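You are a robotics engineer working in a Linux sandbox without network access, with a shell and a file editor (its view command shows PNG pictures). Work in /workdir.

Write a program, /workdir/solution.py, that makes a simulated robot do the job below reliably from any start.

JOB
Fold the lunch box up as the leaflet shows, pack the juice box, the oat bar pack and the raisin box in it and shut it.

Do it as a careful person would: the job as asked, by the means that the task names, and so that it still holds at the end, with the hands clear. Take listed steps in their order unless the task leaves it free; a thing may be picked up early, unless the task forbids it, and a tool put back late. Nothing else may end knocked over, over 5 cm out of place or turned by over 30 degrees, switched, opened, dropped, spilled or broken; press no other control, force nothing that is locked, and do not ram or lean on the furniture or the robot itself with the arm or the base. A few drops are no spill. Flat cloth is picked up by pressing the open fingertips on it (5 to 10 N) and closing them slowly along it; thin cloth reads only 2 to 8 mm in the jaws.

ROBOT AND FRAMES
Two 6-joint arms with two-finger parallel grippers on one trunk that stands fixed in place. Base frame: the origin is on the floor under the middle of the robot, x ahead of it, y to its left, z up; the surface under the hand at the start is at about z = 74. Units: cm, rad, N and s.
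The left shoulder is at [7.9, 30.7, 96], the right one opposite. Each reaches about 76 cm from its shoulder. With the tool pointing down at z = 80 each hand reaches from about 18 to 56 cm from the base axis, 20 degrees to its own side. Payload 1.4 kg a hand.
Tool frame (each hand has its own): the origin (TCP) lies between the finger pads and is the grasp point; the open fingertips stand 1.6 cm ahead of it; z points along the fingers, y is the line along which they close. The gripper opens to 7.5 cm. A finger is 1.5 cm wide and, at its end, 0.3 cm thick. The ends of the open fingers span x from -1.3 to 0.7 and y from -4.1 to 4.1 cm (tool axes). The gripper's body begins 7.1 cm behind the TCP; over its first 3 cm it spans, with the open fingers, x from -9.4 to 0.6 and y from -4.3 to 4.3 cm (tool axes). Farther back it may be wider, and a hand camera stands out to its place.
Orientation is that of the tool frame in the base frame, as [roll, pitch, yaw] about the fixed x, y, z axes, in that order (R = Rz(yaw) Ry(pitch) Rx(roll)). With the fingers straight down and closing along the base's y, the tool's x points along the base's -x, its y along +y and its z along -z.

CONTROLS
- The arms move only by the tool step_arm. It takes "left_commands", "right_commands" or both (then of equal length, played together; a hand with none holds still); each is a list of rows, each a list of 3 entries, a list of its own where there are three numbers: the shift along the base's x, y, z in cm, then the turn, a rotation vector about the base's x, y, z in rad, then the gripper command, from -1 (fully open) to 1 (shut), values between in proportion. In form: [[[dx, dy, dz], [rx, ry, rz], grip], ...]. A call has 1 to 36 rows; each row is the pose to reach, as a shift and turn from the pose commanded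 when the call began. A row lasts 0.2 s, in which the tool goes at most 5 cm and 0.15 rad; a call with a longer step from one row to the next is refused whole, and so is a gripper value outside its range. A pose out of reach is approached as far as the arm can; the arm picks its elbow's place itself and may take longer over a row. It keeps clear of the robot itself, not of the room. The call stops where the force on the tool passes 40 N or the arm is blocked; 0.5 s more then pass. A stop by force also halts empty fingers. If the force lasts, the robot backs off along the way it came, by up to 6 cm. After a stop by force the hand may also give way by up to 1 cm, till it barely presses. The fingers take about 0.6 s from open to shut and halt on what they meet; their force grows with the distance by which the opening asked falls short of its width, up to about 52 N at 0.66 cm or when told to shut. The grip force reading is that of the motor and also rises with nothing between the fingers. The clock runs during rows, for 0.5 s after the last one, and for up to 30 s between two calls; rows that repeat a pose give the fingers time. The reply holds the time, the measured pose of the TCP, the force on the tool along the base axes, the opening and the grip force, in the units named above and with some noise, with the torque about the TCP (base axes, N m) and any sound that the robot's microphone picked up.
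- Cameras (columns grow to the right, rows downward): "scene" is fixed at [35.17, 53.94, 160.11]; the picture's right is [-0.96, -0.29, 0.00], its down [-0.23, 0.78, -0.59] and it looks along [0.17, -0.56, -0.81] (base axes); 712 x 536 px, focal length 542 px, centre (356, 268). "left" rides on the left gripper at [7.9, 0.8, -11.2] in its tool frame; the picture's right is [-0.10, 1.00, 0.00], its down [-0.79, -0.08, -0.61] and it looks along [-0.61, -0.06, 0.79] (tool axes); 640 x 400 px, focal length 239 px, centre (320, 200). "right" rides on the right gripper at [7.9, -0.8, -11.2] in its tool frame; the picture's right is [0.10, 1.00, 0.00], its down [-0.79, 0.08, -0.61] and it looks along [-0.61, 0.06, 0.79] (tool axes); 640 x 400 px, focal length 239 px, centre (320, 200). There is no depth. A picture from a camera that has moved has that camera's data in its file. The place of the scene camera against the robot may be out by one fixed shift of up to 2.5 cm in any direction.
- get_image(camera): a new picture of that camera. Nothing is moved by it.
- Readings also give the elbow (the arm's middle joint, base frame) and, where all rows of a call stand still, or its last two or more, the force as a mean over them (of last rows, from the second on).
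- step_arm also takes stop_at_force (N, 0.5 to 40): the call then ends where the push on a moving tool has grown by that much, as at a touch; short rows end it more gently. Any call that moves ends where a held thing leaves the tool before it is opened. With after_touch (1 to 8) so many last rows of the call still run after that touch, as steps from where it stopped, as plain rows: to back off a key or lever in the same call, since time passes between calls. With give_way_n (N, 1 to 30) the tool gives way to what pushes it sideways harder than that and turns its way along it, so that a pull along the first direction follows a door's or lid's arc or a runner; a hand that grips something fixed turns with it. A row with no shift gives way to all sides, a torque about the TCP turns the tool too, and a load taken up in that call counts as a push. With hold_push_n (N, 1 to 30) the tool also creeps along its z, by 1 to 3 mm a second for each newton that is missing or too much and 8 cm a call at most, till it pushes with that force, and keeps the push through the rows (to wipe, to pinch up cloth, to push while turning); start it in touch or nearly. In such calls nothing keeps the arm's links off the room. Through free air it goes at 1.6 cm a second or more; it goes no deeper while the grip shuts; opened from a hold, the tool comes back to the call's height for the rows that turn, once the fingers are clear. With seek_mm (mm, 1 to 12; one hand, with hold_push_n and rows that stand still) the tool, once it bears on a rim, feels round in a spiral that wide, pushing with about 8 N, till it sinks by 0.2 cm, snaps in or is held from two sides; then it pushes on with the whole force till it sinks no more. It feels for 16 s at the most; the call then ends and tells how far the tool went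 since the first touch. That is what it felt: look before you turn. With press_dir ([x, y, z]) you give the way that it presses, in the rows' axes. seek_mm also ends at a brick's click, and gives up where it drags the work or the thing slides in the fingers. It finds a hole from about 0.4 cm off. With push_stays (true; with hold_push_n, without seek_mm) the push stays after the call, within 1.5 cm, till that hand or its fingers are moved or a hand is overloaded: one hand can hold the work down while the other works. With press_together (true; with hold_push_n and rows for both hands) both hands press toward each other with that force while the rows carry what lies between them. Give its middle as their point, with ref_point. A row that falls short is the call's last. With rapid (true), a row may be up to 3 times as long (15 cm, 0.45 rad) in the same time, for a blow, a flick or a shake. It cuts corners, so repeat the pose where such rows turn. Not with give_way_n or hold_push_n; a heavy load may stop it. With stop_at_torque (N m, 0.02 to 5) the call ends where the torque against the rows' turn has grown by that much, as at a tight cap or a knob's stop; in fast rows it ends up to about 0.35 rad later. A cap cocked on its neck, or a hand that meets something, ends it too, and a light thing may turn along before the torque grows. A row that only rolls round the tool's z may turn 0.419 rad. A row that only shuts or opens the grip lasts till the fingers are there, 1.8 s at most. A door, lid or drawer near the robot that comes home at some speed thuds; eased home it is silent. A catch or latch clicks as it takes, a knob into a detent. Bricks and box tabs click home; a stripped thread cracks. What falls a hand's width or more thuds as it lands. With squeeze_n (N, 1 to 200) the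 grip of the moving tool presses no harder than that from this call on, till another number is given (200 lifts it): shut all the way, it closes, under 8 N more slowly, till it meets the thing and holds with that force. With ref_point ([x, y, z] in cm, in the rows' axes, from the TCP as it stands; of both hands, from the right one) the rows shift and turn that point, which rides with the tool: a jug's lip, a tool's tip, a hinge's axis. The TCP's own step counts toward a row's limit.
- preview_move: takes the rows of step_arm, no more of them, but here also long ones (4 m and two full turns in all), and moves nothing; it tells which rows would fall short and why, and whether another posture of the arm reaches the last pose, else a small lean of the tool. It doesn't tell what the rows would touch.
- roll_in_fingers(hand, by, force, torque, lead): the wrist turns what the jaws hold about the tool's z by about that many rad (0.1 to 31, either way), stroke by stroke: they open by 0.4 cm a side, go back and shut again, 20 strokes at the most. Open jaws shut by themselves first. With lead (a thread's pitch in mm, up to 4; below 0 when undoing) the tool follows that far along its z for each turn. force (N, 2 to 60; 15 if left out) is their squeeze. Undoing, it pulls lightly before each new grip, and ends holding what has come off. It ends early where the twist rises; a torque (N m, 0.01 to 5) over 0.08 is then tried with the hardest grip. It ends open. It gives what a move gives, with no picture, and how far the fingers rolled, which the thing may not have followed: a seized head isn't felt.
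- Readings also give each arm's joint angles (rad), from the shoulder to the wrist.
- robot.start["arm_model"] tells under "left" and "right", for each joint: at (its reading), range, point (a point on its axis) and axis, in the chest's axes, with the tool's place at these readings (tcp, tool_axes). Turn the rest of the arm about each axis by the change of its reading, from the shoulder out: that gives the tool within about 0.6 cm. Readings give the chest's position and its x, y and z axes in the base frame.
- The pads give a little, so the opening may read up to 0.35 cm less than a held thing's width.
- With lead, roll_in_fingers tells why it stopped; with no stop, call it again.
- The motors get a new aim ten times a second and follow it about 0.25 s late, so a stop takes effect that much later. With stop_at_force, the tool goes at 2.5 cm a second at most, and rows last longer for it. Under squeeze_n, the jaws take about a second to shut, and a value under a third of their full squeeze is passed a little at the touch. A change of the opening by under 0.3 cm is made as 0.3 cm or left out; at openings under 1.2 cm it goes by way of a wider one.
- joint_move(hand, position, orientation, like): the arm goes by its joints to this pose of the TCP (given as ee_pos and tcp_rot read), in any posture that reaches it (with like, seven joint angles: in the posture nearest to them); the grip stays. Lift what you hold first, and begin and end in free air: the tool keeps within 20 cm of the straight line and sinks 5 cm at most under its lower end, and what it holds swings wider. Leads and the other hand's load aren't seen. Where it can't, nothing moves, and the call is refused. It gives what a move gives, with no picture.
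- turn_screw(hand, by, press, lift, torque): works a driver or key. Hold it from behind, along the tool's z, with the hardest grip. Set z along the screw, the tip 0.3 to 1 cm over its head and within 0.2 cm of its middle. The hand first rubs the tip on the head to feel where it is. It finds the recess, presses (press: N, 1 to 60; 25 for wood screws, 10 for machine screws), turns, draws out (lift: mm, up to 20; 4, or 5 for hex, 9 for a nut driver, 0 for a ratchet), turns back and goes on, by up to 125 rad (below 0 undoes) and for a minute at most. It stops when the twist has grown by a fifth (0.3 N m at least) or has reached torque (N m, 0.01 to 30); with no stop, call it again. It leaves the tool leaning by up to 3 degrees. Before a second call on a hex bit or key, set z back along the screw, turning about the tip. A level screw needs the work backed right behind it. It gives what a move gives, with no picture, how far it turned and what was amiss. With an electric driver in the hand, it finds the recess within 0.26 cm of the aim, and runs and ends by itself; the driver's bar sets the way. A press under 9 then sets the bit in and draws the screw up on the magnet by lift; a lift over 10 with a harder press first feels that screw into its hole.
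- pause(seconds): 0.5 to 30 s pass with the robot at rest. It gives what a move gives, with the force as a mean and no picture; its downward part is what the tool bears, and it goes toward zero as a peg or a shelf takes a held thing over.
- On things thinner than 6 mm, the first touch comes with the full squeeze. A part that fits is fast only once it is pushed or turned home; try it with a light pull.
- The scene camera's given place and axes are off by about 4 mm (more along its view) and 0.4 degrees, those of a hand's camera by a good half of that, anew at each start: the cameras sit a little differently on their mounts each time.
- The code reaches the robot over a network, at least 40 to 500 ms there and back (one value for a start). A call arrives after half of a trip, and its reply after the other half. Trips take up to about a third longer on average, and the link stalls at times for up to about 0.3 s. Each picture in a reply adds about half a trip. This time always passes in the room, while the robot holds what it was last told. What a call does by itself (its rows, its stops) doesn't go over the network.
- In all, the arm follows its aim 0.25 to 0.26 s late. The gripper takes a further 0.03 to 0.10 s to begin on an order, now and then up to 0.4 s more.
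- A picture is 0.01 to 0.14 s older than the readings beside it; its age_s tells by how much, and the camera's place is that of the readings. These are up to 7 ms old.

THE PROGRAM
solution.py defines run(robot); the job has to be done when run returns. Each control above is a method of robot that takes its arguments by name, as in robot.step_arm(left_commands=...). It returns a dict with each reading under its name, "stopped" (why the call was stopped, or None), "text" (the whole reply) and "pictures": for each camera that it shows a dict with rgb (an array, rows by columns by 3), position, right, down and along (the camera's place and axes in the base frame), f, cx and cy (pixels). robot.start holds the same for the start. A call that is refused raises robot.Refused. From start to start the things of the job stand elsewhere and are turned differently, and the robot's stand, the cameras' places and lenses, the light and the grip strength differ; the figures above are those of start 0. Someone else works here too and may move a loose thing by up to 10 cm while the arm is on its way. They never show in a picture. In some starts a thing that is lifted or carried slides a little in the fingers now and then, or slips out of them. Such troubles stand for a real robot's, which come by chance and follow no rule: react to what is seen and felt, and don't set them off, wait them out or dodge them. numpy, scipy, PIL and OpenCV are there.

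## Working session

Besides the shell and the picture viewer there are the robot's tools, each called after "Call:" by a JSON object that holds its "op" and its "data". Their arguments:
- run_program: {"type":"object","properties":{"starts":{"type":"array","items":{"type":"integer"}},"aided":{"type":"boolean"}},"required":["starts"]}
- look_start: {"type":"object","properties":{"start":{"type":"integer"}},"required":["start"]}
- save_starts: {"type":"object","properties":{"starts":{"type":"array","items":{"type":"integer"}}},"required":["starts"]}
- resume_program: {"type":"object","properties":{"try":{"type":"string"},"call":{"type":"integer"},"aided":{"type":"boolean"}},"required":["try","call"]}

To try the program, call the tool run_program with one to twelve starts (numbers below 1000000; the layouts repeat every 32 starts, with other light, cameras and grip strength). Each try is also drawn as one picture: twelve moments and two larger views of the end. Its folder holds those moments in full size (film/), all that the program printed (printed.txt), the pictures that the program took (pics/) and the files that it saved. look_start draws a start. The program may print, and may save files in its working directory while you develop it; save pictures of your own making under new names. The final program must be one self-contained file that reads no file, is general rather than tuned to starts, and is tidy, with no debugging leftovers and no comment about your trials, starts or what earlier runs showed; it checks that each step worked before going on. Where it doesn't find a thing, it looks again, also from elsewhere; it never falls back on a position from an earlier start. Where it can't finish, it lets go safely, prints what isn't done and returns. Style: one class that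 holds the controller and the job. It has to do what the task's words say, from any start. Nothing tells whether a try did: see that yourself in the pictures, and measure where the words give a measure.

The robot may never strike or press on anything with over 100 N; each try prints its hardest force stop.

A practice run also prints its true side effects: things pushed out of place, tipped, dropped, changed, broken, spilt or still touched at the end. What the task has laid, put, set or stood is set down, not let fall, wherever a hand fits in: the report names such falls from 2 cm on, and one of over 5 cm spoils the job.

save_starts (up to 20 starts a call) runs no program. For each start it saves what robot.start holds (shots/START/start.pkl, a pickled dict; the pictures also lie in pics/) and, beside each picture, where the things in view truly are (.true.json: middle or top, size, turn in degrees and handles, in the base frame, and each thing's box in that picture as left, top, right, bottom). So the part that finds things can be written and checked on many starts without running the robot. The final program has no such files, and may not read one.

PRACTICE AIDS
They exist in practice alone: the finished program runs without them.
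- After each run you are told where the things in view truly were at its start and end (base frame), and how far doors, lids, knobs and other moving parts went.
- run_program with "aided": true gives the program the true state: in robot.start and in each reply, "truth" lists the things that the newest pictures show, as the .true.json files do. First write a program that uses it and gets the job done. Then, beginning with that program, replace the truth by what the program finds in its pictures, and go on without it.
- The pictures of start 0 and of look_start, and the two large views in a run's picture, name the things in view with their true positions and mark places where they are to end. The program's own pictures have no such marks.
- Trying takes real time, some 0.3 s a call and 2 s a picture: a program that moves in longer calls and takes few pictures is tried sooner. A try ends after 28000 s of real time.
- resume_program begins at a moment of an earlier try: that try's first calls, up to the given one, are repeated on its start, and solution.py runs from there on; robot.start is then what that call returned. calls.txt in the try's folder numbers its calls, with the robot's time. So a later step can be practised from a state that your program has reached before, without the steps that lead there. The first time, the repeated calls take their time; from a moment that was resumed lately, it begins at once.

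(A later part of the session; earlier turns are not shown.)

```bash
cd /workdir && cat src/c_core.py
```

```text
# ---------------------------------------------------------------- the filter's state

SPREADS = []


def add_state(*spreads):
    SPREADS.extend(spreads)
    return np.arange(len(SPREADS) - len(spreads), len(SPREADS))


BOX = add_state(2.0, 2.0, 4.0)  # x, y and the turn in degrees
CREASES = add_state(*[0.3] * len(PANELS))  # degrees
OFFSETS = {h: add_state(*np.radians([0.5, 0.7, 0.7, 3.5, 1.5, 2.5])) for h in HANDS}  # true joints less their readings
SHIFT = {h: add_state(0.4, 0.3, 0.6) for h in HANDS}
LOCAL = {h: add_state(0.007, 0.007, 0.007, 0.15, 0.15, 0.15) for h in HANDS}  # what holds only near one posture
MOUNT = {h: add_state(0.004, 0.004, 0.004, 0.2, 0.2, 0.2) for h in HANDS}  # a camera's turn and shift
MOUNT["scene"] = add_state(0.006, 0.006, 0.006, 1.2, 1.2, 1.2)
SPREADS = np.array(SPREADS)

TRIES = 5


class Failed(Exception):
    """A step could not be done."""


class GaveUp(Exception):
    """A step failed again and again."""


class LunchBoxJob:
    carrying = None
    sounds = ""
    trunk_margin = 0.0
    retries = 0

    def __init__(self, robot):
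        self.robot = robot
        self.reading = robot.start
        self.state, self.cov = np.zeros(len(SPREADS)), np.diag(SPREADS**2)
        self.aim, self.sent, self.joints, self.lag, self.camera_in_tool, self.pictured_at = {}, {}, {}, {}, {}, {}
        self.bare, self.packs, self.laid_in, self.holds_tried = np.zeros(MAP.shape[:2], bool), {}, set(), []
        self.gains = {camera: white_balance(picture["rgb"]) for camera, picture in robot.start["pictures"].items()}
        for hand in HANDS:
            self.take_over(hand, OPEN)
            place, axes = self.sent[hand]
            view = self.view_of(robot.start["pictures"][hand])
            self.camera_in_tool[hand] = (view.eye - place) @ axes, axes.T @ view.axes
            self.pictured_at[hand] = self.joints[hand]

    # ------------------------------------------------------------ moving

    def true_pose(self, hand, joints, state):
        place, axes = forward(hand, joints + state[OFFSETS[hand]])
        return place + self.hand_shift(hand, state), matrix_of(state[LOCAL[hand][:3]]) @ axes

    @staticmethod
    def hand_shift(hand, state):
        """A wrist offset barely moves the TCP with the arm straight ahead, hence the term in x."""
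        return state[SHIFT[hand]] + state[LOCAL[hand][3:]] + (27 * state[OFFSETS[hand][3]], 0, -0.45)

    def joints_for(self, hand, aim):
        place = tcp_of(aim) - self.hand_shift(hand, self.state)
        joints, spare = inverse(hand, place, matrix_of(-self.state[LOCAL[hand][:3]]) @ aim.axes)
        return joints - self.state[OFFSETS[hand]], spare

    def can_reach(self, hand, aim):
        joints, spare = self.joints_for(hand, aim)
        in_range = (joints > JOINT_LOW + 0.04).all() and (joints < JOINT_HIGH - 0.04).all()
        if spare < 1.0 or not in_range:
            return False
        return all(trunk_room(hand, *forward(hand, q)) > self.trunk_margin for q in (joints, joints + give(hand, joints, aim)))

    def read_pose(self, hand):
        return np.array(self.reading[hand + "_ee_pos"]), Rotation.from_euler("xyz", self.reading[hand + "_tcp_rot"]).as_matrix()

    def where(self, hand, offset=0.0):
        """Where the tip truly is, and the tool's axes."""
        place, axes = self.true_pose(hand, inverse(hand, *self.read_pose(hand))[0], self.state)
        return fingertip(place, axes, offset), axes

    def take_over(self, hand, opening):
        """Go on from where the hand has come to rest."""
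        self.sent[hand] = self.read_pose(hand)
        self.joints[hand], self.lag[hand] = inverse(hand, *self.sent[hand])[0], np.zeros(6)
        self.aim[hand] = Aim(*self.where(hand), opening)

    def check_command(self, hand):
        """A stop may leave the robot's command off the one reckoned here; in free air the readings show by how much."""
        if np.linalg.norm(self.where(hand, self.aim[hand].offset)[0] - self.aim[hand].tip) > 0.4:
            self.sent[hand] = forward(hand, inverse(hand, *self.read_pose(hand))[0] + self.lag[hand])

    def between(self, hand, start, end, count):
        """Aims on the straight line to `end`; the tool turns as the joints would turn it."""
        a, b = (inverse(hand, tcp_of(aim), aim.axes)[0] for aim in (start, end))
        aims = []
        for part in np.arange(1, count) / count:
            mixed = Aim(*(p + (q - p) * part for p, q in zip(start, end)))
            aims.append(mixed._replace(axes=forward(hand, a + (b - a) * part)[1]))
        return aims + [end]

    def rows_needed(self, hand, start, end, speed):
        axes = [start.axes] + [aim.axes for aim in self.between(hand, start, end, 4)]
        swing = 4 * max(np.linalg.norm(rotvec_of(b @ a.T)) for a, b in zip(axes, axes[1:]))
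        needs = np.linalg.norm(tcp_of(end) - tcp_of(start)) / speed, swing / 0.12, abs(end.opening - start.opening) / 2.5, np.linalg.norm(end.push - start.push) / (3 * min(speed, 2))
        return max(1, int(np.ceil(max(needs))))

    def command_for(self, hand, aim):
        """The pose to send: past the aim by the joints' friction, and by their give under the wanted push."""
        joints = self.joints_for(hand, aim)[0]
        self.lag[hand] = np.clip(self.lag[hand] + joints - self.joints[hand], -FRICTION_LAG, FRICTION_LAG)
        self.joints[hand] = joints
        return forward(hand, np.clip(joints + give(hand, joints, aim) + self.lag[hand], JOINT_LOW, JOINT_HIGH))

    def claimed(self, hand, aims):
        """The spheres of an arm at these aims: where it truly is, and where it is told to be."""
        true, told = [], []
        for aim in aims:
            joints = self.joints_for(hand, aim)[0]
            place, axes = forward(hand, joints + give(hand, joints, aim))
            true.append(spheres(hand, aim))
            told.append(spheres(hand, Aim(fingertip(place, axes), axes, aim.opening)))
        return np.vstack(true), np.vstack(told)

    def move(self, paths, speed=3.5, rest=0, **options):
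        """Take each hand through its list of aims, the hands in step, at `speed` cm a row."""
        aims = {hand: [self.aim[hand]] for hand in paths}
        for k in range(max(map(len, paths.values()))):
            ends = {hand: self.eased(hand, path[min(k, len(path) - 1)]) for hand, path in paths.items()}
            count = max(self.rows_needed(hand, aims[hand][-1], end, speed) for hand, end in ends.items())
            for hand, end in ends.items():
                aims[hand] += self.between(hand, aims[hand][-1], end, count)
        rows = [dict(zip(aims, row)) for row in zip(*aims.values())][1:]
        rows = [{hand: (*self.command_for(hand, aim), aim) for hand, aim in row.items()} for row in rows + rows[-1:] * rest]
        while rows:
            rows = self.short_steps(rows)
            rows = rows[self.send(rows[:36], options) :]

    def short_steps(self, rows):
        """The rows of poses, with more put in wherever a step is longer than the robot allows or comes down on the table."""
        result, last = [], {hand: (*self.sent[hand], self.aim[hand]) for hand in HANDS}
        for row in rows:
            steps = {h: (row[h][0] - last[h][0], rotvec_of(row[h][1] @ last[h][1].T)) for h in row}
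            needs = [max(np.linalg.norm(shift) / 4.9, np.linalg.norm(spin) / 0.148) for shift, spin in steps.values()]
            needs += [(last[h][2].tip[2] - aim.tip[2]) / LANDING_STEP for h, (*_, aim) in row.items() if aim.tip[2] < TABLE + 1.6]
            count = int(max(needs)) + 1
            for part in np.arange(1, count + 1) / count:
                result.append({h: (last[h][0] + part * shift, matrix_of(part * spin) @ last[h][1], row[h][2]) for h, (shift, spin) in steps.items()})
            last = row
        return result

    def send(self, rows, options):
        """Play the rows and tell how many were done. Card that springs from between the fingers is no reason to stop."""
        calls = {}
        for hand in rows[0]:
            origin, origin_axes = self.sent[hand]
            calls[hand + "_commands"] = [
                [(place - origin).tolist(), rotvec_of(axes @ origin_axes.T).tolist(), float(1 - 2 * aim.opening / OPEN)]
                for place, axes, aim in (row[hand] for row in rows)
            ]
        self.reading = self.robot.step_arm(**calls, **options)
        self.sounds += self.reading.get("heard", "")
        stopped = self.reading["stopped"]
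        trouble = stopped or next((f"{key}: {self.reading[key]}" for key in self.reading if "out of reach" in key), "")
        self.trunk_margin += 0.8 * ("robot's body" in self.reading["text"])
        row = re.search(r"row (\d+)", stopped or "")
        done = min(len(rows), int(row.group(1))) if row else len(rows)
        for hand, (place, axes, aim) in rows[done - 1].items():
            self.sent[hand], self.aim[hand] = (place, axes), aim
        idle = {hand: [aim] for hand, aim in self.aim.items() if hand not in rows[0] and aim.push.any()}
        for hand in HANDS if stopped else rows[0] if trouble else ():
            self.take_over(hand, self.aim[hand].opening)
        if stopped and idle:  # a stop also ends the other hand's push
            self.move(idle, speed=2)
        if "left the tool" in trouble and self.carrying:
            self.carrying = None
            raise Failed("it slipped out of the fingers")
        if trouble and "left the tool" not in trouble:
            raise Failed(trouble)
        return done

    def wait(self, seconds):
        for part in np.diff(np.r_[np.arange(0, seconds, 30), seconds]):
            self.reading = self.robot.pause(seconds=float(max(part, 0.5)))

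    def route(self, hand, end, height):
        """The aims that take a hand up to `height` above the table, across and down to `end`."""
        start = self.aim[hand]._replace(push=NO_PUSH)
        over = [aim._replace(tip=np.append(aim.tip[:2], max(aim.tip[2], TABLE + height)), push=NO_PUSH) for aim in (start, end)]
        return [start, *over, end]

    # ------------------------------------------------------------ the box's frame

    @property
    def angles(self):
        return self.state[CREASES]

    def at(self, u, v, w=0.0):
        x, y, yaw = self.state[BOX]
        return turn(2, np.radians(yaw)) @ (u, v, w) + (x, y, TABLE)

    def in_box_frame(self, point):
        return (point - self.at(0, 0)) @ turn(2, np.radians(self.state[BOX[2]]))

    def outline(self):
        return folded_samples(self.angles)[0] @ turn(2, np.radians(self.state[BOX[2]])).T + self.at(0, 0)

    def balls(self, hand, aim):
        balls = spheres(hand, aim)
        return np.c_[self.in_box_frame(balls[:, :3]), balls[:, 3]]

    def pose(self, hand, spot, facing, towards=0.0, lean=0.0, opening=0.0, push=NO_PUSH):
        """An aim given in the box's frame."""
        yaw = self.state[BOX[2]]
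        return self.within_reach(hand, Aim(self.at(*spot), tool_axes(facing + yaw, towards + yaw, lean), opening, turn(2, np.radians(yaw)) @ push))

    def within_reach(self, hand, aim):
        """The aim, with the fingers leaning as far as the arm needs to get there: outward, or off the trunk."""
        for lean, towards in product(range(0, 70, 2), (bearing(aim.tip - shoulder(hand)), 180)):
            leant = aim._replace(axes=leaning(towards, lean) @ aim.axes)
            if self.can_reach(hand, leant):
                return leant
        raise Failed(f"the {hand} hand cannot reach {aim.tip.round(1)}")

    def eased(self, hand, aim):
        """The aim, leaning outward if the arm would otherwise be stretched straight."""
        with suppress(Failed):
            if self.joints_for(hand, aim)[1] < 0.6:
                return self.within_reach(hand, aim)
        return aim

    def travel(self, hand, end, height=9, **options):
        """Bring a hand to `end` by the way that keeps clearest of the other arm and the card."""
        other, routes = self.balls(OTHER[hand], self.aim[OTHER[hand]]), []
        for rise, aside in product((0, -4, 4, 9), (0, 8)):
            start, up, over, _ = self.route(hand, end, height + rise)
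            routes.append([start, up, over._replace(tip=over.tip + (0, aside * SIGN[hand], 0)), end])

        def room(route):
            aims = [aim for a, b in zip(route[1:], route[2:]) for aim in self.between(hand, a, b, 8)]
            if not all(self.can_reach(hand, aim) for aim in aims):
                return -np.inf
            balls = np.vstack([self.balls(hand, aim) for aim in aims])
            return min(gap_between(balls, other), gap_to_card(balls, self.angles) + 2.5, 3.5)

        self.move({hand: max(routes, key=room)}, **options)

    # ------------------------------------------------------------ looking

    @staticmethod
    def view_of(picture):
        axes = np.array([picture["right"], picture["down"], picture["along"]], float).T
        u, _, vt = np.linalg.svd(axes)
        return View(picture["rgb"], np.array(picture["position"], float), u @ vt, picture["f"], np.array([picture["cx"], picture["cy"]]) - 0.5)

    def picture(self, camera):
        """A new picture, with its camera where the readings put it."""
        view = self.view_of(self.robot.get_image(camera=camera)["pictures"][camera])
        view = view._replace(rgb=view.rgb * self.gains[camera])
        if camera in HANDS:
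            joints = self.joints_behind(camera, view)
            kept = np.exp(-np.linalg.norm(joints - self.pictured_at[camera]) / 0.7)
            self.pictured_at[camera], local = joints, LOCAL[camera]
            self.state[local] *= kept
            self.cov[local] *= kept
            self.cov[:, local] *= kept
            self.cov[local, local] += (1 - kept**2) * SPREADS[local] ** 2
        return view

    def joints_behind(self, hand, view):
        eye, axes = self.camera_in_tool[hand]
        tool = view.axes @ axes.T
        return inverse(hand, view.eye - tool @ eye, tool)[0]

    def corrected(self, camera, view, state):
        """The view with its camera where it truly is."""
        mount = state[MOUNT[camera]]
        if camera == "scene":
            return view._replace(eye=view.eye + mount[3:], axes=matrix_of(mount[:3]) @ view.axes)
        eye, axes = self.camera_in_tool[camera]
        place, tool = self.true_pose(camera, self.joints_behind(camera, view), state)
        return view._replace(eye=place + tool @ (eye + mount[3:]), axes=tool @ matrix_of(mount[:3]) @ axes)

    def seen_from_box(self, camera, view, state):
        view, box = self.corrected(camera, view, state), turn(2, np.radians(state[BOX[2]]))
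        return view._replace(eye=(view.eye - (*state[BOX[:2]], TABLE)) @ box, axes=box.T @ view.axes)

    def absorb(self, slope, change, information):
        """Update the filter from the fitted `change` of quantities that depend on the state by `slope`."""
        cov = slope @ self.cov @ slope.T
        gain = self.cov @ slope.T @ np.linalg.inv(cov)
        self.state += gain @ change
        self.cov -= gain @ (cov - np.linalg.inv(np.linalg.inv(cov) + information)) @ gain.T
        self.cov = (self.cov + self.cov.T) / 2

    def expect(self, index, value, spread):
        """Forget what is known of some entries of the state in favour of a guess."""
        self.state[index] = value
        self.cov[index], self.cov[:, index] = 0, 0
        self.cov[index, index] = np.square(spread)

    def loosen(self, shift, spin):
        """The box may have slid by about `shift` cm and `spin` degrees."""
        self.cov[BOX, BOX] += np.square([shift, shift, spin])

    def fit_view(self, camera, view):
        """The fit of the box to a picture, and how its unknowns depend on the state."""
        seen = self.seen_from_box(camera, view, self.state)

        def unknowns(state):
            other = self.seen_from_box(camera, view, state)
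            return np.r_[rotvec_of(other.axes @ seen.axes.T), other.eye, state[CREASES]]

        slope = jacobian(unknowns, self.state)
        return fit_box(seen, self.angles, slope @ self.cov @ slope.T, np.vstack([self.balls(hand, self.aim[hand])[:-10] for hand in HANDS])), slope

    def measure(self, camera, view):
        """Update the filter from a picture and return the fit, if any. If the box isn't where it was, search round there for it."""
        fit, slope = self.fit_view(camera, view)
        if fit.match < 0.75:
            state, cov = self.state.copy(), self.cov.copy()
            grid = [state[i] + np.arange(-span, span + 1, step) for i, span, step in zip(BOX, (14, 14, 44), (2, 2, 4))]
            self.expect(BOX, search_box(self.corrected(camera, view, state), self.angles, *grid), (1.5, 1.5, 3.5))
            anew = self.fit_view(camera, view)
            if anew[0].match > max(fit.match + 0.1, 0.65):
                fit, slope = anew
            else:
                self.state, self.cov = state, cov
        if fit.match < 0.6:
            return None
        self.absorb(slope, fit.change, fit.information)
        return fit

    def decide(self, views, panels, stances):
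        """Measure from the cameras' `views`, with the creases of `panels` near whichever of the stances fits them best."""
        state, cov, outcomes = self.state, self.cov, []
        for stance in stances:
            self.state, self.cov = state.copy(), cov.copy()
            self.expect(CREASES[panels], stance, np.clip(np.abs(stance) / 2.2, 2, 11))
            fits = list(filter(None, (self.measure(camera, view) for camera, view in views.items())))
            if fits:
                outcomes.append((sum(fit.support for fit in fits), self.state, self.cov))
        _, self.state, self.cov = max(outcomes, key=lambda outcome: outcome[0], default=(0, state, cov))
        return bool(outcomes)

    def look(self, camera):
        return self.measure(camera, self.picture(camera))

    def see(self, *cameras):
        """Look at the box with the first of these cameras that makes it out, or else with any other."""
        if not any(self.look(camera) for camera in dict.fromkeys((*cameras, *HANDS, "scene"))):
            raise Failed("the box was lost from sight")

    def find_fingertips(self, hand, views):
        """Calibrate a hand camera's mount on the tips of the open fingers, dark in all of `views`."""
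        brightest = np.max([view.rgb.mean(2) for view in views], 0)
        eye, axes = self.camera_in_tool[hand]

        def tips(state):
            mount = state[MOUNT[hand]]
            view = views[0]._replace(eye=eye + mount[3:], axes=matrix_of(mount[:3]) @ axes)
            return project(view, np.array([[0.53, -3.97, 1.6], [0.53, 3.97, 1.6]])).ravel()

        found = []
        for column, row in np.rint(tips(self.state)).astype(int).reshape(2, 2):
            window = brightest[row - 16 : row + 24, column - 16 : column + 17]
            dark = window < (np.percentile(window, 5) + np.median(window)) / 2
            top = np.argmax(dark.sum(1) >= 2)
            found += [column - 16 + np.nonzero(dark[top : top + 4])[1].mean(), row - 16 + top]
        miss, slope = found - tips(self.state), jacobian(tips, self.state)
        if np.abs(miss).max() < 15:
            cov = slope @ self.cov @ slope.T
            self.absorb(slope, cov @ np.linalg.solve(cov + 0.5 * np.eye(4), miss), 2 * np.eye(4))
```

```bash
cd /workdir && cat src/d_job.py src/g_steps.py src/y_run.py src/z_dev.py; cat dev/off.py; cat mk; ls runs/102_start434 runs/102_start434/pics | head -100
```

```text
    # ------------------------------------------------------------ getting ready

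    @staticmethod
    def parked(hand):
        return Aim(np.array([26.0, 42.0 * SIGN[hand], TABLE + 20]), tool_axes(0), OPEN)

    def park(self, *hands):
        away = [hand for hand in hands if np.linalg.norm(self.aim[hand].tip - self.parked(hand).tip) > 1]
        if away:
            self.move({hand: self.route(hand, self.parked(hand), 12) for hand in away}, rest=2)
        for hand in away:
            self.check_command(hand)

    def lookout(self, hand, spot, height=13, facing=0):
        """An aim from which a hand's camera sees the table round `spot` (x, y)."""
        reach = np.append(spot[:2], TABLE + height) - shoulder(hand)
        outward, distance = bearing(reach), np.hypot(*reach[:2])
        tip = shoulder(hand) + reach + heading(outward) * (np.clip(distance - 3, 24, 52) - distance)
        return self.within_reach(hand, Aim(tip, tool_axes(outward + facing, outward, 12), OPEN))

    def find_box(self):
        """Search the whole table for the box: with the fixed camera, then from several places with the hands'."""
        self.park(*HANDS)
        for camera, spot in [("scene", None)] + [(hand, (42, y)) for y in (15, 0, 30) for hand in HANDS]:
            if spot:
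                self.travel(camera, self.lookout(camera, spot, 22), 22, rest=3)
            view = self.picture(camera)
            grid = np.arange(24, 66, 2), np.arange(-16, 46, 2), np.arange(-180, 180, 4)
            self.expect(BOX, search_box(self.corrected(camera, view, self.state), self.angles, *grid), (3, 3, 5))
            found = self.measure(camera, view)
            if spot:
                self.park(camera)
            if found:
                return
        raise Failed("the lunch box was not found")

    def inspect(self, panel):
        """Look at the box from two sides to tell how a panel stands; tells whether the box was made out."""
        spot, height, views = self.at(*0.6 * PANELS[panel].outline.mean(0)), 26 if self.angles[BACK] > 20 else 20, {}
        for hand in HANDS:
            self.travel(hand, self.lookout(hand, spot + (0, 6 * SIGN[hand], 0), height), height + 2, rest=3)
            views[hand] = self.picture(hand)
            self.park(hand)
        return self.decide(views, *STANCES[panel])

    def calibrate(self, hand):
        """Look at the flat blank from several postures of an arm; returns the pictures."""
        views, seen = [], 0
        for shift, height, facing in ((0, 17, 0), (4, 11, 65), (-4, 12, -65), (-8, 8, 0)):
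            self.move({hand: [self.lookout(hand, self.at(0, 4) + (0, shift, 0), height, facing)]}, rest=3)
            views.append(self.picture(hand))
            seen += bool(self.measure(hand, views[-1]))
        self.find_fingertips(hand, views)
        if seen < 3:
            raise Failed(f"the {hand} hand's camera did not make out the blank")
        return views

    def survey(self):
        """Find the blank, calibrate both arms on it, and chart the table and the packs."""
        self.find_box()
        for hand in HANDS:
            for view in self.calibrate(hand):
                self.chart(hand, view)
            self.move({hand: [self.lookout(hand, (42, 28 * SIGN[hand]), 20)]}, rest=3)
            self.chart(hand, self.picture(hand))
            self.park(hand)
        view = self.picture("scene")
        self.measure("scene", view)
        self.chart("scene", view)
        self.draw_bounds()

    def chart(self, camera, view):
        """Note the bare table and the packs that a picture shows."""
        view = self.corrected(camera, view, self.state)
        self.bare |= bare_table(view)
        for pack in PACKS:
            sighting = fit_pack(view, pack)
            if sighting and sighting.miss < self.packs.get(pack, Sighting(None, 3)).miss:
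                self.packs[pack] = sighting

    def draw_bounds(self):
        """From the chart, find the table's near edge, its right end, and for each y the x at which the leaflet begins."""
        self.edge = MAP_X[np.argmax(self.bare.sum(1) > 12)] - 0.5
        self.right_end = MAP_Y[np.argmax(self.bare[MAP_X < 60].sum(0) > 8)]
        things = [block(pack, place, 6) for pack, (place, _) in self.packs.items()] + [self.outline()]
        free = self.bare.astype(np.uint8)
        for points in things:
            cv2.fillConvexPoly(free, cv2.convexHull(np.int32(np.rint(points[:, 1::-1] - (MAP_Y[0], MAP_X[0])))), 1)
        taken = grow(~grow(free, 5), 5) & (MAP[..., 0] > 46) | (MAP[..., 0] == MAP_X[-1])
        self.foot = median_filter(MAP_X[taken.argmax(0)], 7)

    def room_behind(self, points):
        """How far these points may go along x before one of them meets the leaflet."""
        return (np.interp(points[:, 1], MAP_Y, self.foot) - points[:, 0]).min()

    # ------------------------------------------------------------ the job

    def retreat(self):
        """Let go of everything, a pack only on the table, and take both hands up and away."""
        if self.carrying and self.reading["right_gripper_width"] > 1:
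            with suppress(Failed, self.robot.Refused):
                self.set_down()
        self.carrying = None
        for hand in sorted(HANDS, key=lambda hand: np.linalg.norm(self.aim[hand].push)):
            for height in (12, 16, 20):
                with suppress(Failed, self.robot.Refused):
                    width = self.reading[hand + "_gripper_width"]
                    aim = self.aim[hand]._replace(push=NO_PUSH, opening=min(OPEN, width + 1.5) if width > 0.08 else 0.0)
                    self.move({hand: [aim, raised(aim, max(0, TABLE + height - aim.tip[2]))]}, speed=1.5, squeeze_n=200)
                    self.park(hand)
                    break

    def look_again(self, panel):
        """After a mishap in the work on a panel, measure the box's place and creases anew."""
        self.loosen(2, 5)
        self.cov[CREASES, CREASES] += np.where(self.angles > 8, 6, 2) ** 2
        if self.latched:
            self.expect(CREASES[LATCHED], 90, 1)
        if not self.inspect(panel):
            self.find_box()

    def attempt(self, name, step, panel=FLOOR):
        """Do a step; if it fails, let go, look again and begin it anew."""
        self.trunk_margin, self.holds_tried = 0.0, []
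        for self.retries in range(TRIES):
            try:
                return step()
            except (Failed, self.robot.Refused) as trouble:
                print(f"Trouble with {name}: {trouble}")
                self.retreat()
                if self.retries == TRIES - 1:
                    raise GaveUp from trouble
                with suppress(Failed, self.robot.Refused):
                    self.look_again(panel)

    def steps(self):
        """The job in the leaflet's order, each step with the panel that it moves; the lid is shut last."""

        def folding(name, fold):
            return name, partial(self.fold_up, fold), fold.panel

        return [
            ("finding the blank", self.survey),
            ("making room", self.clear_table),
            folding("the far side", FAR_SIDE),
            folding("the near side", NEAR_SIDE),
            *(("an ear", partial(self.fold_ear, s, t), EAR[s, t]) for s, t in product((1, -1), (-1, 1))),
            ("the front wall", self.fold_front, FRONT),
            folding("the far wing", FAR_WING),
            folding("the near wing", NEAR_WING),
            folding("the flap", LID_FLAP),
            ("the back wall", self.raise_back, BACK),
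            *((f"packing the {pack.name}", partial(self.stow, pack)) for pack in PACKS),
            ("shutting the lid", self.shut_lid, BACK),
        ]

    def run(self):
        steps = self.steps()
        for k, step in enumerate(steps):
            try:
                self.attempt(*step)
            except GaveUp:
                print("Not done:", ", ".join(name for name, *_ in steps[k:]))
                return
        print("The lunch box is folded, packed and shut.")


def run(robot):
    LunchBoxJob(robot).run()

import pickle, os, time
np.set_printoptions(precision=1, suppress=True, linewidth=220)
TRUE_NAMES = {SIDE[-1]:'left side',SIDE[1]:'right side',EAR[-1,-1]:'left front ear',EAR[-1,1]:'left back ear',EAR[1,-1]:'right front ear',EAR[1,1]:'right back ear',FRONT:'front wall',RIM:'wall top',INNER:'inner wall',BACK:'back wall',LID:'lid',WING[-1]:'left lid wing',WING[1]:'right lid wing',FLAP:'lid flap'}
SHORT = {SIDE[-1]:'S-',SIDE[1]:'S+',EAR[-1,-1]:'Ef-',EAR[-1,1]:'Eb-',EAR[1,-1]:'Ef+',EAR[1,1]:'Eb+',FRONT:'F',RIM:'R',INNER:'I',BACK:'B',LID:'L',WING[-1]:'W-',WING[1]:'W+',FLAP:'Fl'}
T0=time.time()
import builtins
_log=[None,None]
def print(*a,flush=True):
    if _log[0] is None and os.getcwd().startswith('/workdir/dev'): return builtins.print(*a)
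    _log[0]=_log[0] or open('log.txt','w'); builtins.print(*a,file=_log[0],flush=True); trace('#',*a)
def trace(*a):
    _log[1]=_log[1] or open('trace.txt','w'); builtins.print(*a,file=_log[1],flush=True)
class Spy:
    limit=3000
    def __init__(s, robot):
        s.robot=robot; s.start=robot.start; s.Refused=robot.Refused; s.n=0; s.T={}; s.fresh={}; s.note(robot.start); s.t=0; s.t0=time.time()
    def note(s, r):
        if r.get('truth'):
            s.fresh={t['name'].replace('lunch box ',''):t for t in r['truth']}; s.T.update(s.fresh)
        s.t=r.get('time',getattr(s,'t',0))
        extra={k:v for k,v in r.items() if not(k.startswith(('left_','right_','chest','left joints','right joints')) or k in('text','time','pictures','truth','arm_model')) and v and not k.startswith(('stopped in','stops so'))}
        if extra: trace(r.get('text'))
        if extra: print('   !', s.n, str(extra).replace('hand out of reach, approached as far as the arm can','')[:130])
        return r
    def __getattr__(s, name):
        def call(**kw):
            if time.time()-s.t0>Spy.limit: raise TimeoutError('dev limit')
            s.n+=1; return s.note(getattr(s.robot,name)(**kw))
        return call
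class Dev(LunchBoxJob):
    use_truth=False; quiet=False; shown={}; first=0; last=None
    def __init__(s, robot, resume=None):
        spy=Spy(robot); s.log=[]
        if resume:
            d=pickle.load(open(resume,'rb')); spy.n=d.pop('n'); spy.T=d.pop('T'); s.gains={c:np.float32([.96,1,1.04]) for c in('scene',*HANDS)}; s.holds_tried=[]; s.laid_in=set(); s.__dict__.update(d); s.reading=robot.start; s.robot=spy; s.packs={PACKS[i]:Sighting(np.r_[g[0],PACKS[i].size[2]/2][:4],g[1]) for i,g in d.get('packs',{}).items()}; s.aim={h:Aim(*a[:4],*([a[4] if np.ndim(a[4]) else a[4]*ACROSS] if len(a)>4 else [])) for h,a in s.aim.items()}
        else: super().__init__(spy)
    def mark(s, name, text=''):
        d={k:v for k,v in s.__dict__.items() if k not in('robot','log','first','last','quiet','use_truth','used','inner','all','holds_tried','laid_in','drops','todo')}; d['n']=s.robot.n; d['T']=s.robot.T; d['aim']={h:tuple(a) for h,a in s.aim.items()}; d['packs']={PACKS.index(p):tuple(g) for p,g in s.packs.items()}
        pickle.dump(d,open(f'ck_{name}.pkl','wb')); print('==',name,text,'call',s.robot.n,'t',round(s.robot.t),'real',round(time.time()-T0),'cpu',round(time.process_time()))
    def steps(s):
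        s.all=super().steps(); return s.all[s.first:s.last]
    all=()
    def attempt(s, name, step, *a):
        k=[i for i,x in enumerate(s.all) if x[1] is step]
        if k: s.mark(str(k[0]),name)
        return super().attempt(name,step,*a)
    def hold_down(s, hand, best, room, *a):
        if room<3: print('   pin room %.1f'%room)
        return super().hold_down(hand,best,room,*a)
    def draw_bounds(s):
        super().draw_bounds(); print(' edge',s.edge,'end',s.right_end,'foot',s.foot[30:110:8],{p.name[0]:(g.place.round(),round(g.miss,1)) for p,g in s.packs.items()})
    def send(s, rows, options):
        import sys
        f=sys._getframe(1)
        while f.f_code.co_name in('move','send','travel'): f=f.f_back
        try: return super().send(rows,options)
        finally:
            for h in rows[0]:
                tip,ax=s.where(h,s.aim[h].offset); trace(s.robot.n,'%.0f'%s.robot.t,f.f_code.co_name,h[0],len(rows),'aim',s.in_box_frame(s.aim[h].tip),'push',s.aim[h].push,'err',tip-s.aim[h].tip,'F',s.reading[h+'_wrist_force'],'w',s.reading[h+'_gripper_width'])
    def stroke(s,hand,*a):
        r=super().stroke(hand,*a)
        if s.spy_strokes: s.robot.get_image(camera=hand); t=s.true_angles(); print('  stroke',a[2],a[3][-1][0],r,' '.join('%s=%.1f'%(SHORT[i],t[i]) for i in (FRONT,RIM,INNER) if i in t))
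        elif not r: print('  slip',a[2],a[3][-1][0])
        return r
    spy_strokes=False
    dbgs={}; used=None
    def fit_view(s, camera, view):
        f,sl=super().fit_view(camera,view); s.dbgs[id(f.change)]=fit_box.debug; return f,sl
    def absorb(s, slope, change, information): s.used=change; super().absorb(slope,change,information)
    inner=False
    def decide(s, views, panels, stances):
        recs=[dict(n=s.robot.n,camera=c,view=v,state=s.state.copy(),cov=s.cov.copy(),truth=dict(s.robot.fresh),cit=s.camera_in_tool,dbg=None,aim={h:tuple(a) for h,a in s.aim.items()},decide=(panels,stances)) for c,v in views.items()]
        s.inner=True
        try: ok=super().decide(views,panels,stances)
        finally: s.inner=False
        for r in recs: r['after']=s.state.copy()
        s.log+=recs; ta={i:s.robot.T[n]['now'] for i,n in TRUE_NAMES.items() if n in s.robot.T}; b=s.robot.T.get('lunch box')
        if not s.quiet: print(' decide',s.robot.n,ok,s.state[BOX].round(1),b and '(%s %s %s)'%(*b['centre'][:2],b['yaw']),' '.join('%s=%.0f(%s)'%(SHORT[i],s.angles[i],ta.get(i)) for i in SHORT if i in panels or abs(ta.get(i,s.angles[i])-s.angles[i])>4))
        return ok
    def true_angles(s): return {i:s.robot.fresh[n]['now'] for i,n in TRUE_NAMES.items() if n in s.robot.fresh}
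    def measure(s, camera, view):
        if s.inner: return super().measure(camera, view)
        ta=s.true_angles(); rec=dict(n=s.robot.n,camera=camera,view=view,state=s.state.copy(),cov=s.cov.copy(),truth=dict(s.robot.fresh),cit=s.camera_in_tool); s.log.append(rec)
        if s.use_truth:
            for i,a in ta.items(): s.expect(CREASES[i],a,.7)
        fit_box.debug=None; before=s.state[BOX].copy()
        rec['aim']={h:tuple(a) for h,a in s.aim.items()}; f=super().measure(camera, view); rec['after']=s.state.copy(); fit_box.debug=s.dbgs.get(id(s.used)) if f else fit_box.debug; rec['dbg']=fit_box.debug
        b=s.robot.fresh.get('lunch box')
        if (not s.quiet) or not f:
            dbg=fit_box.debug
            print(' look',s.robot.n,camera[0],'%d/%d'%(dbg[1].sum(),dbg[2].sum()) if dbg else '', 'box' if f else 'BAD',s.state[BOX].round(1),b and '(%s %s %s t%s)'%(*b['centre'][:2],b['yaw'],b['tilt']),
              ' '.join('%s%.0f'%(SHORT[i]+'=',s.angles[i])+('(%.0f)'%ta[i] if i in ta and abs(ta[i]-s.angles[i])>1.5 else '') for i in SHORT if abs(s.angles[i]-rec['state'][CREASES[i]])>1.5 or abs(ta.get(i,s.angles[i])-s.angles[i])>3))
        return f
    def sight(s, pack, *a):
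        g=super().sight(pack,*a); t=s.robot.fresh.get(pack.name)
        print(' sight',s.robot.n,pack.name[0],g and '%s miss %.2f'%(g.place,g.miss),t and '(%s %s %s yaw %s t%s)'%(*t['centre'],t['yaw'],t['tilt'])); return g
    def peek(s, tag='', camera='scene'):
        s.robot.get_image(camera=camera); b=s.robot.fresh.get('lunch box')
        print(' peek',s.robot.n,tag,b and '(%s %s %s t%s)'%(*b['centre'][:2],b['yaw'],b['tilt']),' '.join('%s=%.0f'%(SHORT[i],a) for i,a in s.true_angles().items() if abs(a-s.shown.get(i,0))>1.5)); s.shown=s.true_angles()
    def st(s, h, tag=''):
        tip,ax=s.where(h,s.aim[h].offset); print('  ',tag,h[0],'aim',s.in_box_frame(s.aim[h].tip),'err',tip-s.aim[h].tip,'F',s.reading[h+'_wrist_force'],'w',s.reading[h+'_gripper_width'])
    def save(s):
        for r in s.log: r['view']=r['view']._replace(rgb=cv2.imencode('.png',np.clip(r['view'].rgb,0,255).astype(np.uint8))[1]) if r['view'].rgb.ndim==3 else r['view']
        pickle.dump([dict(r,view=tuple(r['view'])) for r in s.log],open('log.pkl','wb'))
def dev_at(robot, rundir, step, n):
    """State at call n (a look) of a logged run."""
    j=Dev(robot,f'/workdir/runs/{rundir}/ck_{step}.pkl'); r=[r for r in pickle.load(open(f'/workdir/runs/{rundir}/log.pkl','rb')) if r['n']<=n][-1]
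    j.state,j.cov=r['after'].copy(),r['cov'].copy(); j.robot.n=n
    for h in HANDS:
        j.aim[h]=Aim(*r['aim'][h]); j.joints[h]=j.joints_for(h,j.aim[h])[0]; j.lag[h]=np.zeros(6); j.sent[h]=j.command_for(h,j.aim[h]); j.check_command(h) if not j.aim[h].push.any() else 0
    return j
import pickle,json,glob,sys,time
src=''.join(open(f).read() for f in sorted(glob.glob('/workdir/src/[a-x]_*.py'))+['/workdir/src/z_dev.py'])
exec(compile(src,'sol','exec'))
POSES=pickle.load(open('/workdir/dev/poses.pkl','rb'))
def start(k): return pickle.load(open(f'/workdir/shots/{k}/start.pkl','rb'))
def truepose(k): p=POSES[k]; return np.array([p[0],p[1],np.degrees(p[2])])
class Fake:
    def __init__(s,k): s.start=start(k); s.Refused=Exception
def rundir(n): return sorted(glob.glob('/workdir/runs/%03d_*'%n))
def load_log(d):
    L=pickle.load(open(d+'/log.pkl','rb'))
    for r in L: v=r['view']; r['view']=View(cv2.imdecode(v[0],1),*v[1:])
    return L
#!/bin/bash
# mk name: solution.py = src parts + dev hooks + dev/name.py ; mk final: without hooks
cd /workdir
if [ "$1" = final ]; then cat src/[a-y]_*.py > solution.py; else cat src/[a-x]_*.py src/z_dev.py dev/$1.py > solution.py; fi
python3 -m py_compile solution.py
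runs/102_start434:
calls.txt
ck_0.pkl
ck_1.pkl
film
film.png
log.pkl
log.txt
pics
printed.txt
solution.py
trace.txt

runs/102_start434/pics:
000_left.json
000_left.png
000_right.json
000_right.png
000_scene.json
000_scene.png
002_scene.json
002_scene.png
005_left.json
005_left.png
007_left.json
007_left.png
010_left.json
010_left.png
012_left.json
012_left.png
015_left.json
015_left.png
019_right.json
019_right.png
021_right.json
021_right.png
024_right.json
024_right.png
027_right.json
027_right.png
030_right.json
030_right.png
032_scene.json
032_scene.png
035_right.json
035_right.png
046_right.json
046_right.png
048_right.json
048_right.png
059_right.json
059_right.png
062_right.json
062_right.png
064_right.json
064_right.png
067_right.json
067_right.png
082_left.json
082_left.png
086_right.json
086_right.png
090_right.json
090_right.png
100_right.json
100_right.png
102_right.json
102_right.png
112_right.json
112_right.png
114_right.json
114_right.png
123_right.json
123_right.png
126_right.json
126_right.png
135_right.json
135_right.png
137_right.json
137_right.png
146_right.json
146_right.png
149_right.json
149_right.png
161_left.json
161_left.png
165_right.json
165_right.png
168_right.json
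168_right.png
177_right.json
177_right.png
180_right.json
180_right.png
189_right.json
189_right.png
198_right.json
198_right.png
206_right.json
206_right.png
```

```bash
cd /workdir && cat runs/102_start434/log.txt | cut -c1-220; sed -n 1,200p runs/102_start434/trace.txt | grep -n -i -E "draw|press|drag|let_go|block|stop" | cut -c1-250 | head -60
```

```text
== 0 finding the blank call 0 t 0 real 1 cpu 1
 look 2 s 289/334 box [ 47.9  26.3 -16.6] (47.9 24.9 -17.0 t0) 
 look 4 l 205/222 box [ 48.   25.6 -16.5] (47.9 24.9 -17.0 t0) 
 look 6 l 154/165 box [ 48.   25.5 -16.5] (47.9 24.9 -17.0 t0) 
 look 8 l 177/198 box [ 47.9  25.3 -16.5] (47.9 24.9 -17.0 t0) 
 look 10 l 134/150 box [ 47.9  25.3 -16.5] (47.9 24.9 -17.0 t0) 
 look 15 r 236/261 box [ 47.8  24.8 -16.4] (47.9 24.9 -17.0 t0) 
 look 17 r 176/211 box [ 47.8  24.8 -16.4] (47.9 24.9 -17.0 t0) 
 look 19 r 49/309 BAD [ 47.8  24.8 -16.4] (47.9 24.9 -17.0 t0) 
 look 21 r 178/225 box [ 47.9  24.8 -16.4] (47.9 24.9 -17.0 t0) 
 look 25 s 289/331 box [ 47.9  24.8 -16.3] (47.9 24.9 -17.0 t0) 
 edge 31.5 end -47.0 foot [89. 89. 89. 89. 89. 83. 85. 74. 76. 78.] {'j': (array([ 63., -16.,  47.,   2.]), np.float64(0.4)), 'o': (array([73., -9., 84.,  1.]), np.float64(0.6)), 'r': (array([53., -2., 69.,  1.]), np.flo
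== 1 making room call 25 t 63 real 109 cpu 18
 sight 27 j [ 62.5 -16.6  56.5   1.5] miss 0.14 (61.9 -16.4 75.5 yaw -124.0 t0)
 sight 35 j [ 51.9 -21.7  56.5   1.5] miss 0.19 (51.8 -21.3 75.5 yaw -124.0 t0)
 sight 37 j [ 51.8 -21.9  56.6   1.5] miss 0.14 (51.8 -21.3 75.5 yaw -124.0 t0)
 sight 45 j [ 36.  -29.8  90.4   1.5] miss 0.17 (36.2 -29.4 75.5 yaw -90.0 t0)
 sight 47 o [ 71.3 -10.2  81.    0.9] miss 0.65 (73.0 -9.6 74.9 yaw 82.0 t0)
 sight 49 o [73.6 -9.5 76.4  0.9] miss 0.49 (73.0 -9.6 74.9 yaw 82.0 t0)
 sight 51 o [72.6 -9.9 81.9  0.9] miss 0.54 (73.0 -9.6 74.9 yaw 82.0 t0)
   ! 55 {'stopped': 'stopped in row 2 (right hand): the arm was blocked (hand on something outside); the commanded pose is now the measure
   ! 56 {'stopped': 'stopped in row 2 (right hand): the arm was blocked (hand on something outside); the commanded pose is now the measure
   ! 58 {'stopped': 'stopped in row 3 (right hand): the force on the tool passed its limit at 40 N (the readings are from after the stop);
Trouble with putting the oat bar pack aside: stopped in row 3 (right hand): the force on the tool passed its limit at 40 N (the readings are from after the stop); the commanded pose is now the measured one
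 decide 67 True [ 47.9  24.8 -16.3] (47.9 24.9 -17.0) 
 sight 69 o [ 69.1 -10.5  40.3   3.6] miss 0.46 (73.0 -9.6 74.9 yaw 82.0 t0)
 sight 77 o [ 70.3 -10.7  53.2   2.9] miss 0.45 (73.0 -9.6 74.9 yaw 82.0 t0)
 sight 79 o [ 69.5 -10.5  42.3   3.5] miss 0.47 (73.0 -9.6 74.9 yaw 82.0 t0)
 sight 87 o [ 70.6 -10.4  54.2   2.9] miss 0.48 (73.0 -9.6 74.9 yaw 82.0 t0)
 sight 89 o [ 69.4 -10.6  41.4   3.6] miss 0.46 (73.0 -9.6 74.9 yaw 82.0 t0)
 sight 97 o [  70.3  -10.5 -127.5    3. ] miss 0.47 (73.0 -9.6 74.9 yaw 82.0 t0)
 sight 99 o [ 69.4 -10.6  40.3   3.6] miss 0.48 (73.0 -9.6 74.9 yaw 82.0 t0)
 sight 107 o [ 70.4 -10.5  54.3   2.9] miss 0.45 (73.0 -9.6 74.9 yaw 82.0 t0)
 sight 109 o [ 69.5 -10.6  41.5   3.6] miss 0.47 (73.0 -9.6 74.9 yaw 82.0 t0)
 sight 117 o [ 70.3 -10.5  53.2   3. ] miss 0.48 (73.0 -9.6 74.9 yaw 82.0 t0)
 sight 119 o [73.6 -9.6 83.1  0.9] miss 0.49 (73.0 -9.6 74.9 yaw 82.0 t0)
Trouble with putting the oat bar pack aside: the oat bar pack could not be put aside
 decide 134 True [ 47.9  24.8 -16.3] (47.9 24.9 -17.0) 
 sight 136 o [ 58.6 -17.   82.2   0.9] miss 0.39 (59.6 -16.5 74.9 yaw 82.0 t0)
 sight 144 o [ 57.4 -17.5  77.    0.9] miss 0.32 (56.5 -17.3 75.6 yaw 82.0 t90)
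 sight 146 o [ 57.5 -16.   82.2   0.9] miss 0.35 (56.5 -17.3 75.6 yaw 82.0 t90)
 sight 154 o [ 41.9 -31.9 -89.    4.7] miss 0.41 (43.5 -31.0 75.6 yaw 91.0 t90)
 sight 162 o [ 41.3 -30.9  32.1   4.2] miss 0.35 (43.5 -31.0 75.6 yaw 91.0 t90)
 sight 170 o [  41.4  -30.7 -147.7    4.2] miss 0.36 (43.5 -31.0 75.6 yaw 91.0 t90)
 sight 178 o [ 41.4 -31.9 149.3   4.2] miss 0.39 (43.5 -31.0 75.6 yaw 91.0 t90)
Trouble with putting the oat bar pack aside: the oat bar pack could not be put aside
 decide 193 True [ 47.9  24.8 -16.3] (47.9 24.9 -17.0) 
 sight 195 o [ 41.3 -30.7  33.7   4.2] miss 0.37 (43.5 -31.0 75.6 yaw 91.0 t90)
 sight 203 o [ 41.3 -30.7  31.6   4.2] miss 0.36 (43.5 -31.0 75.6 yaw 91.0 t90)
 sight 211 o [ 41.4 -31.8 -31.    4.2] miss 0.38 (43.5 -31.0 75.6 yaw 91.0 t90)
 sight 219 o [ 41.3 -30.8  33.1   4.2] miss 0.38 (43.5 -31.0 75.6 yaw 91.0 t90)
 sight 227 o [  41.3  -30.7 -148.5    4.2] miss 0.37 (43.5 -31.0 75.6 yaw 91.0 t90)
 sight 235 o [ 41.3 -30.8  31.4   4.2] miss 0.38 (43.5 -31.0 75.6 yaw 91.0 t90)
Trouble with putting the oat bar pack aside: the oat bar pack could not be put aside
 decide 250 True [ 47.9  24.8 -16.3] (47.9 24.9 -17.0) 
 sight 252 o [ 41.3 -30.6  31.8   4.2] miss 0.36 (43.5 -31.0 75.6 yaw 91.0 t90)
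 sight 260 o [ 41.4 -31.8 -30.6   4.2] miss 0.38 (43.5 -31.0 75.6 yaw 91.0 t90)
 sight 268 o [ 41.4 -31.9 -29.8   4.2] miss 0.39 (43.5 -31.0 75.6 yaw 91.0 t90)
 sight 276 o [ 41.3 -31.9 151.1   4.3] miss 0.39 (43.5 -31.0 75.6 yaw 91.0 t90)
 sight 284 o [  41.4  -30.8 -146.8    4.2] miss 0.38 (43.5 -31.0 75.6 yaw 91.0 t90)
 sight 292 o [ 41.4 -31.8 149.    4.2] miss 0.37 (43.5 -31.0 75.6 yaw 91.0 t90)
Trouble with putting the oat bar pack aside: the oat bar pack could not be put aside
Not done: making room, the far side, the near side, an ear, an ear, an ear, an ear, the front wall, the far wing, the near wing, the flap, the back wall, packing the juice box, packing the oat bar pack, packing the raisi
30:28 75 draw_pack r 19 aim [ 25.9 -35.5   9. ] push [0. 0. 0.] err [-0.5  0.2 -0.2] F [3.9, 1.9, -0.7] w 0.0
31:29 76 press r 2 aim [ 25.9 -35.5   4.5] push [0. 0. 0.] err [-0.8  0.  -0.9] F [-4.8, -2.5, -1.3] w 0.0
32:30 77 press r 2 aim [ 25.9 -35.5   3. ] push [0. 0. 0.] err [-0.4  0.2 -0.2] F [-2.5, -2.1, 0.2] w 0.0
33:31 78 press r 1 aim [ 25.9 -35.5   3. ] push [-0. -0. -5.] err [-0.6  0.2 -0.2] F [3.7, 0.4, 3.5] w 0.0
34:32 81 drag r 13 aim [ 16.6 -43.2   3. ] push [-2.  -0.9 -5. ] err [-0.3 -0.3 -0.4] F [2.9, 0.8, 4.5] w 0.0
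35:33 83 let_go r 7 aim [ 16.6 -43.2  10. ] push [0. 0. 0.] err [-0.  -0.2 -0.1] F [0.2, -0.5, -0.9] w 0.0
54:52 131 draw_pack r 17 aim [ 33.7 -26.1   7.8] push [0. 0. 0.] err [0.2 0.2 0.8] F [-1.1, -0.2, 1.2] w 0.0
55:53 132 press r 2 aim [ 33.7 -26.1   3.3] push [0. 0. 0.] err [-0.2  0.1 -0. ] F [-1.1, -0.4, 0.4] w 0.0
56:54 133 press r 2 aim [ 33.7 -26.1   1.8] push [0. 0. 0.] err [0.1 0.3 0.5] F [2.8, 1.1, 0.4] w 0.0
77:stops so far: 1
78:stopped in row 2 (right hand): the arm was blocked (hand on something outside); the commanded pose is now the measured one
79:#    ! 55 {'stopped': 'stopped in row 2 (right hand): the arm was blocked (hand on something outside); the commanded pose is now the measure
80:55 134 press r 2 aim [ 33.9 -25.9   2.3] push [0. 0. 0.] err [0. 0. 0.] F [5.9, 1.4, -1.1] w 0.0
101:stops so far: 2
102:stopped in row 2 (right hand): the arm was blocked (hand on something outside); the commanded pose is now the measured one
103:#    ! 56 {'stopped': 'stopped in row 2 (right hand): the arm was blocked (hand on something outside); the commanded pose is now the measure
104:56 136 press r 2 aim [ 33.8 -26.2   1.7] push [0. 0. 0.] err [0. 0. 0.] F [4.6, 2.1, -2.0] w 0.0
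105:57 137 press r 1 aim [ 33.7 -26.1   1.8] push [-0. -0. -3.] err [-0.3 -0.3 -0.4] F [-8.1, -2.2, 4.4] w 0.0
126:stops so far: 3, the hardest at 40 N
127:stopped in row 3 (right hand): the force on the tool passed its limit at 40 N (the readings are from after the stop); the commanded pose is now the measured one
128:#    ! 58 {'stopped': 'stopped in row 3 (right hand): the force on the tool passed its limit at 40 N (the readings are from after the stop);
129:58 138 drag r 13 aim [ 32.5 -27.2   1.2] push [0. 0. 0.] err [0. 0. 0.] F [-0.4, 0.0, -0.4] w 0.0
130:# Trouble with putting the oat bar pack aside: stopped in row 3 (right hand): the force on the tool passed its limit at 40 N (the readings are from after the stop); the commanded pose is now the measured one
141:70 176 draw_pack r 17 aim [ 30.6 -27.7  13.3] push [0. 0. 0.] err [0.  0.2 0.3] F [2.9, 0.2, 1.0] w 0.0
142:71 177 press r 2 aim [ 30.6 -27.7   8.8] push [0. 0. 0.] err [0.  0.3 0.6] F [-3.3, -1.2, 0.5] w 0.0
143:72 178 press r 2 aim [ 30.6 -27.7   7.3] push [0. 0. 0.] err [-0.5  0.1 -0.8] F [-4.6, -2.1, -0.2] w 0.0
144:73 180 press r 2 aim [ 30.6 -27.7   7.3] push [-0. -0. -5.] err [-2.7 -0.4 -4.6] F [5.3, 1.3, -1.4] w 0.0
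145:74 183 drag r 13 aim [ 19.  -38.7   7.3] push [-2. -1. -5.] err [-3.9 -1.2 -3.7] F [-2.3, 0.4, -0.9] w 0.0
146:75 185 let_go r 5 aim [ 19.  -38.7  10. ] push [0. 0. 0.] err [-0.  -0.1 -0.3] F [-0.7, -0.1, -0.3] w 0.0
151:80 200 draw_pack r 19 aim [ 30.9 -27.5  13.1] push [0. 0. 0.] err [-0.2  0.1 -0.8] F [-4.1, -0.9, 0.3] w 0.0
152:81 201 press r 2 aim [ 30.9 -27.5   8.6] push [0. 0. 0.] err [-0.6  0.1 -1. ] F [-7.4, -1.8, 0.4] w 0.0
153:82 202 press r 2 aim [ 30.9 -27.5   7.1] push [0. 0. 0.] err [-0.1  0.1  0.1] F [-1.9, -0.1, -0.1] w 0.0
154:83 203 press r 2 aim [ 30.9 -27.5   7.1] push [-0. -0. -5.] err [-2.7 -0.8 -5. ] F [-8.3, -2.5, 1.3] w 0.0
155:84 206 drag r 13 aim [ 19.3 -38.5   7.1] push [-2. -1. -5.] err [-4.  -1.4 -3.8] F [-3.6, -0.4, -0.8] w 0.0
156:85 208 let_go r 5 aim [ 19.3 -38.5  10. ] push [0. 0. 0.] err [-0.2 -0.2 -0.2] F [0.0, -0.5, -1.8] w 0.0
161:90 223 draw_pack r 19 aim [ 30.9 -27.6  13.1] push [0. 0. 0.] err [ 0.   0.1 -0. ] F [9.0, 3.5, -0.6] w 0.0
162:91 224 press r 2 aim [ 30.9 -27.6   8.6] push [0. 0. 0.] err [-0.5  0.  -0.8] F [-4.5, -1.8, 0.9] w 0.0
163:92 225 press r 2 aim [ 30.9 -27.6   7.1] push [0. 0. 0.] err [-0.1  0.3  0. ] F [-3.5, -1.3, -0.2] w 0.0
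164:93 226 press r 2 aim [ 30.9 -27.6   7.1] push [-0. -0. -5.] err [-2.7 -0.6 -4.9] F [-5.9, -1.5, 1.0] w 0.0
165:94 230 drag r 13 aim [ 19.3 -38.6   7.1] push [-2. -1. -5.] err [-4.  -1.3 -3.8] F [-1.6, -1.2, -1.7] w 0.0
166:95 231 let_go r 5 aim [ 19.3 -38.6  10. ] push [0. 0. 0.] err [-0.  -0.  -0.2] F [0.1, -0.1, 0.0] w 0.0
171:100 246 draw_pack r 19 aim [ 30.9 -27.6  13.3] push [0. 0. 0.] err [-0.1  0.3 -1. ] F [-4.1, -1.0, -0.9] w 0.0
172:101 247 press r 2 aim [ 30.9 -27.6   8.8] push [0. 0. 0.] err [-0.1  0.1 -0.1] F [-7.3, -2.9, 0.0] w 0.0
173:102 248 press r 2 aim [ 30.9 -27.6   7.3] push [0. 0. 0.] err [-0.1  0.2  0.2] F [-1.9, -0.9, 0.4] w 0.0
174:103 249 press r 2 aim [ 30.9 -27.6   7.3] push [-0. -0. -5.] err [-2.7 -0.8 -5. ] F [5.7, 2.5, -0.7] w 0.0
175:104 253 drag r 13 aim [ 19.3 -38.6   7.3] push [-2. -1. -5.] err [-3.8 -1.2 -3.9] F [-2.2, -1.5, 0.1] w 0.0
176:105 254 let_go r 5 aim [ 19.3 -38.6  10. ] push [0. 0. 0.] err [ 0.   0.  -0.3] F [1.4, 1.5, -0.3] w 0.0
181:110 269 draw_pack r 19 aim [ 31.  -27.6  13.2] push [0. 0. 0.] err [-0.5  0.1 -0.8] F [-3.7, -1.9, 0.4] w 0.0
182:111 270 press r 2 aim [ 31.  -27.6   8.7] push [0. 0. 0.] err [0.1 0.2 0.2] F [3.8, 1.3, 0.4] w 0.0
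183:112 272 press r 2 aim [ 31.  -27.6   7.2] push [0. 0. 0.] err [0.  0.2 0. ] F [1.2, -0.2, 1.6] w 0.0
184:113 273 press r 2 aim [ 31.  -27.6   7.2] push [-0. -0. -5.] err [-2.6 -0.7 -4.9] F [6.2, 2.5, -1.6] w 0.0
185:114 276 drag r 13 aim [ 19.3 -38.6   7.2] push [-2. -1. -5.] err [-4.1 -1.3 -3.9] F [0.9, 0.8, -2.4] w 0.0
186:115 278 let_go r 5 aim [ 19.3 -38.6  10. ] push [0. 0. 0.] err [-0.2 -0.1 -0.1] F [-0.1, 0.6, -0.1] w 0.0
191:120 293 draw_pack r 18 aim [ 34.6 -25.5   7.8] push [0. 0. 0.] err [ 0.1 -0.1  0.4] F [0.7, 0.0, 1.9] w 0.0
192:121 294 press r 2 aim [ 34.6 -25.5   3.3] push [0. 0. 0.] err [ 0.5 -0.1  0.8] F [3.2, 1.3, 0.7] w 0.0
193:122 295 press r 2 aim [ 34.6 -25.5   1.8] push [0. 0. 0.] err [0.3 0.1 0.5] F [-3.2, -0.9, 0.9] w 0.0
194:123 296 press r 2 aim [ 34.6 -25.5   1.8] push [-0. -0. -5.] err [-0.3 -0.3 -0.5] F [-7.5, -3.1, 6.0] w 0.0
195:124 299 drag r 13 aim [ 23.  -36.4   1.8] push [-2. -1. -5.] err [-0.2 -0.4 -0.3] F [1.0, 1.1, 3.8] w 0.0
196:125 302 let_go r 8 aim [ 23.  -36.4  10. ] push [0. 0. 0.] err [-0.  -0.1  0.1] F [4.1, 1.0, 0.5] w 0.0
```

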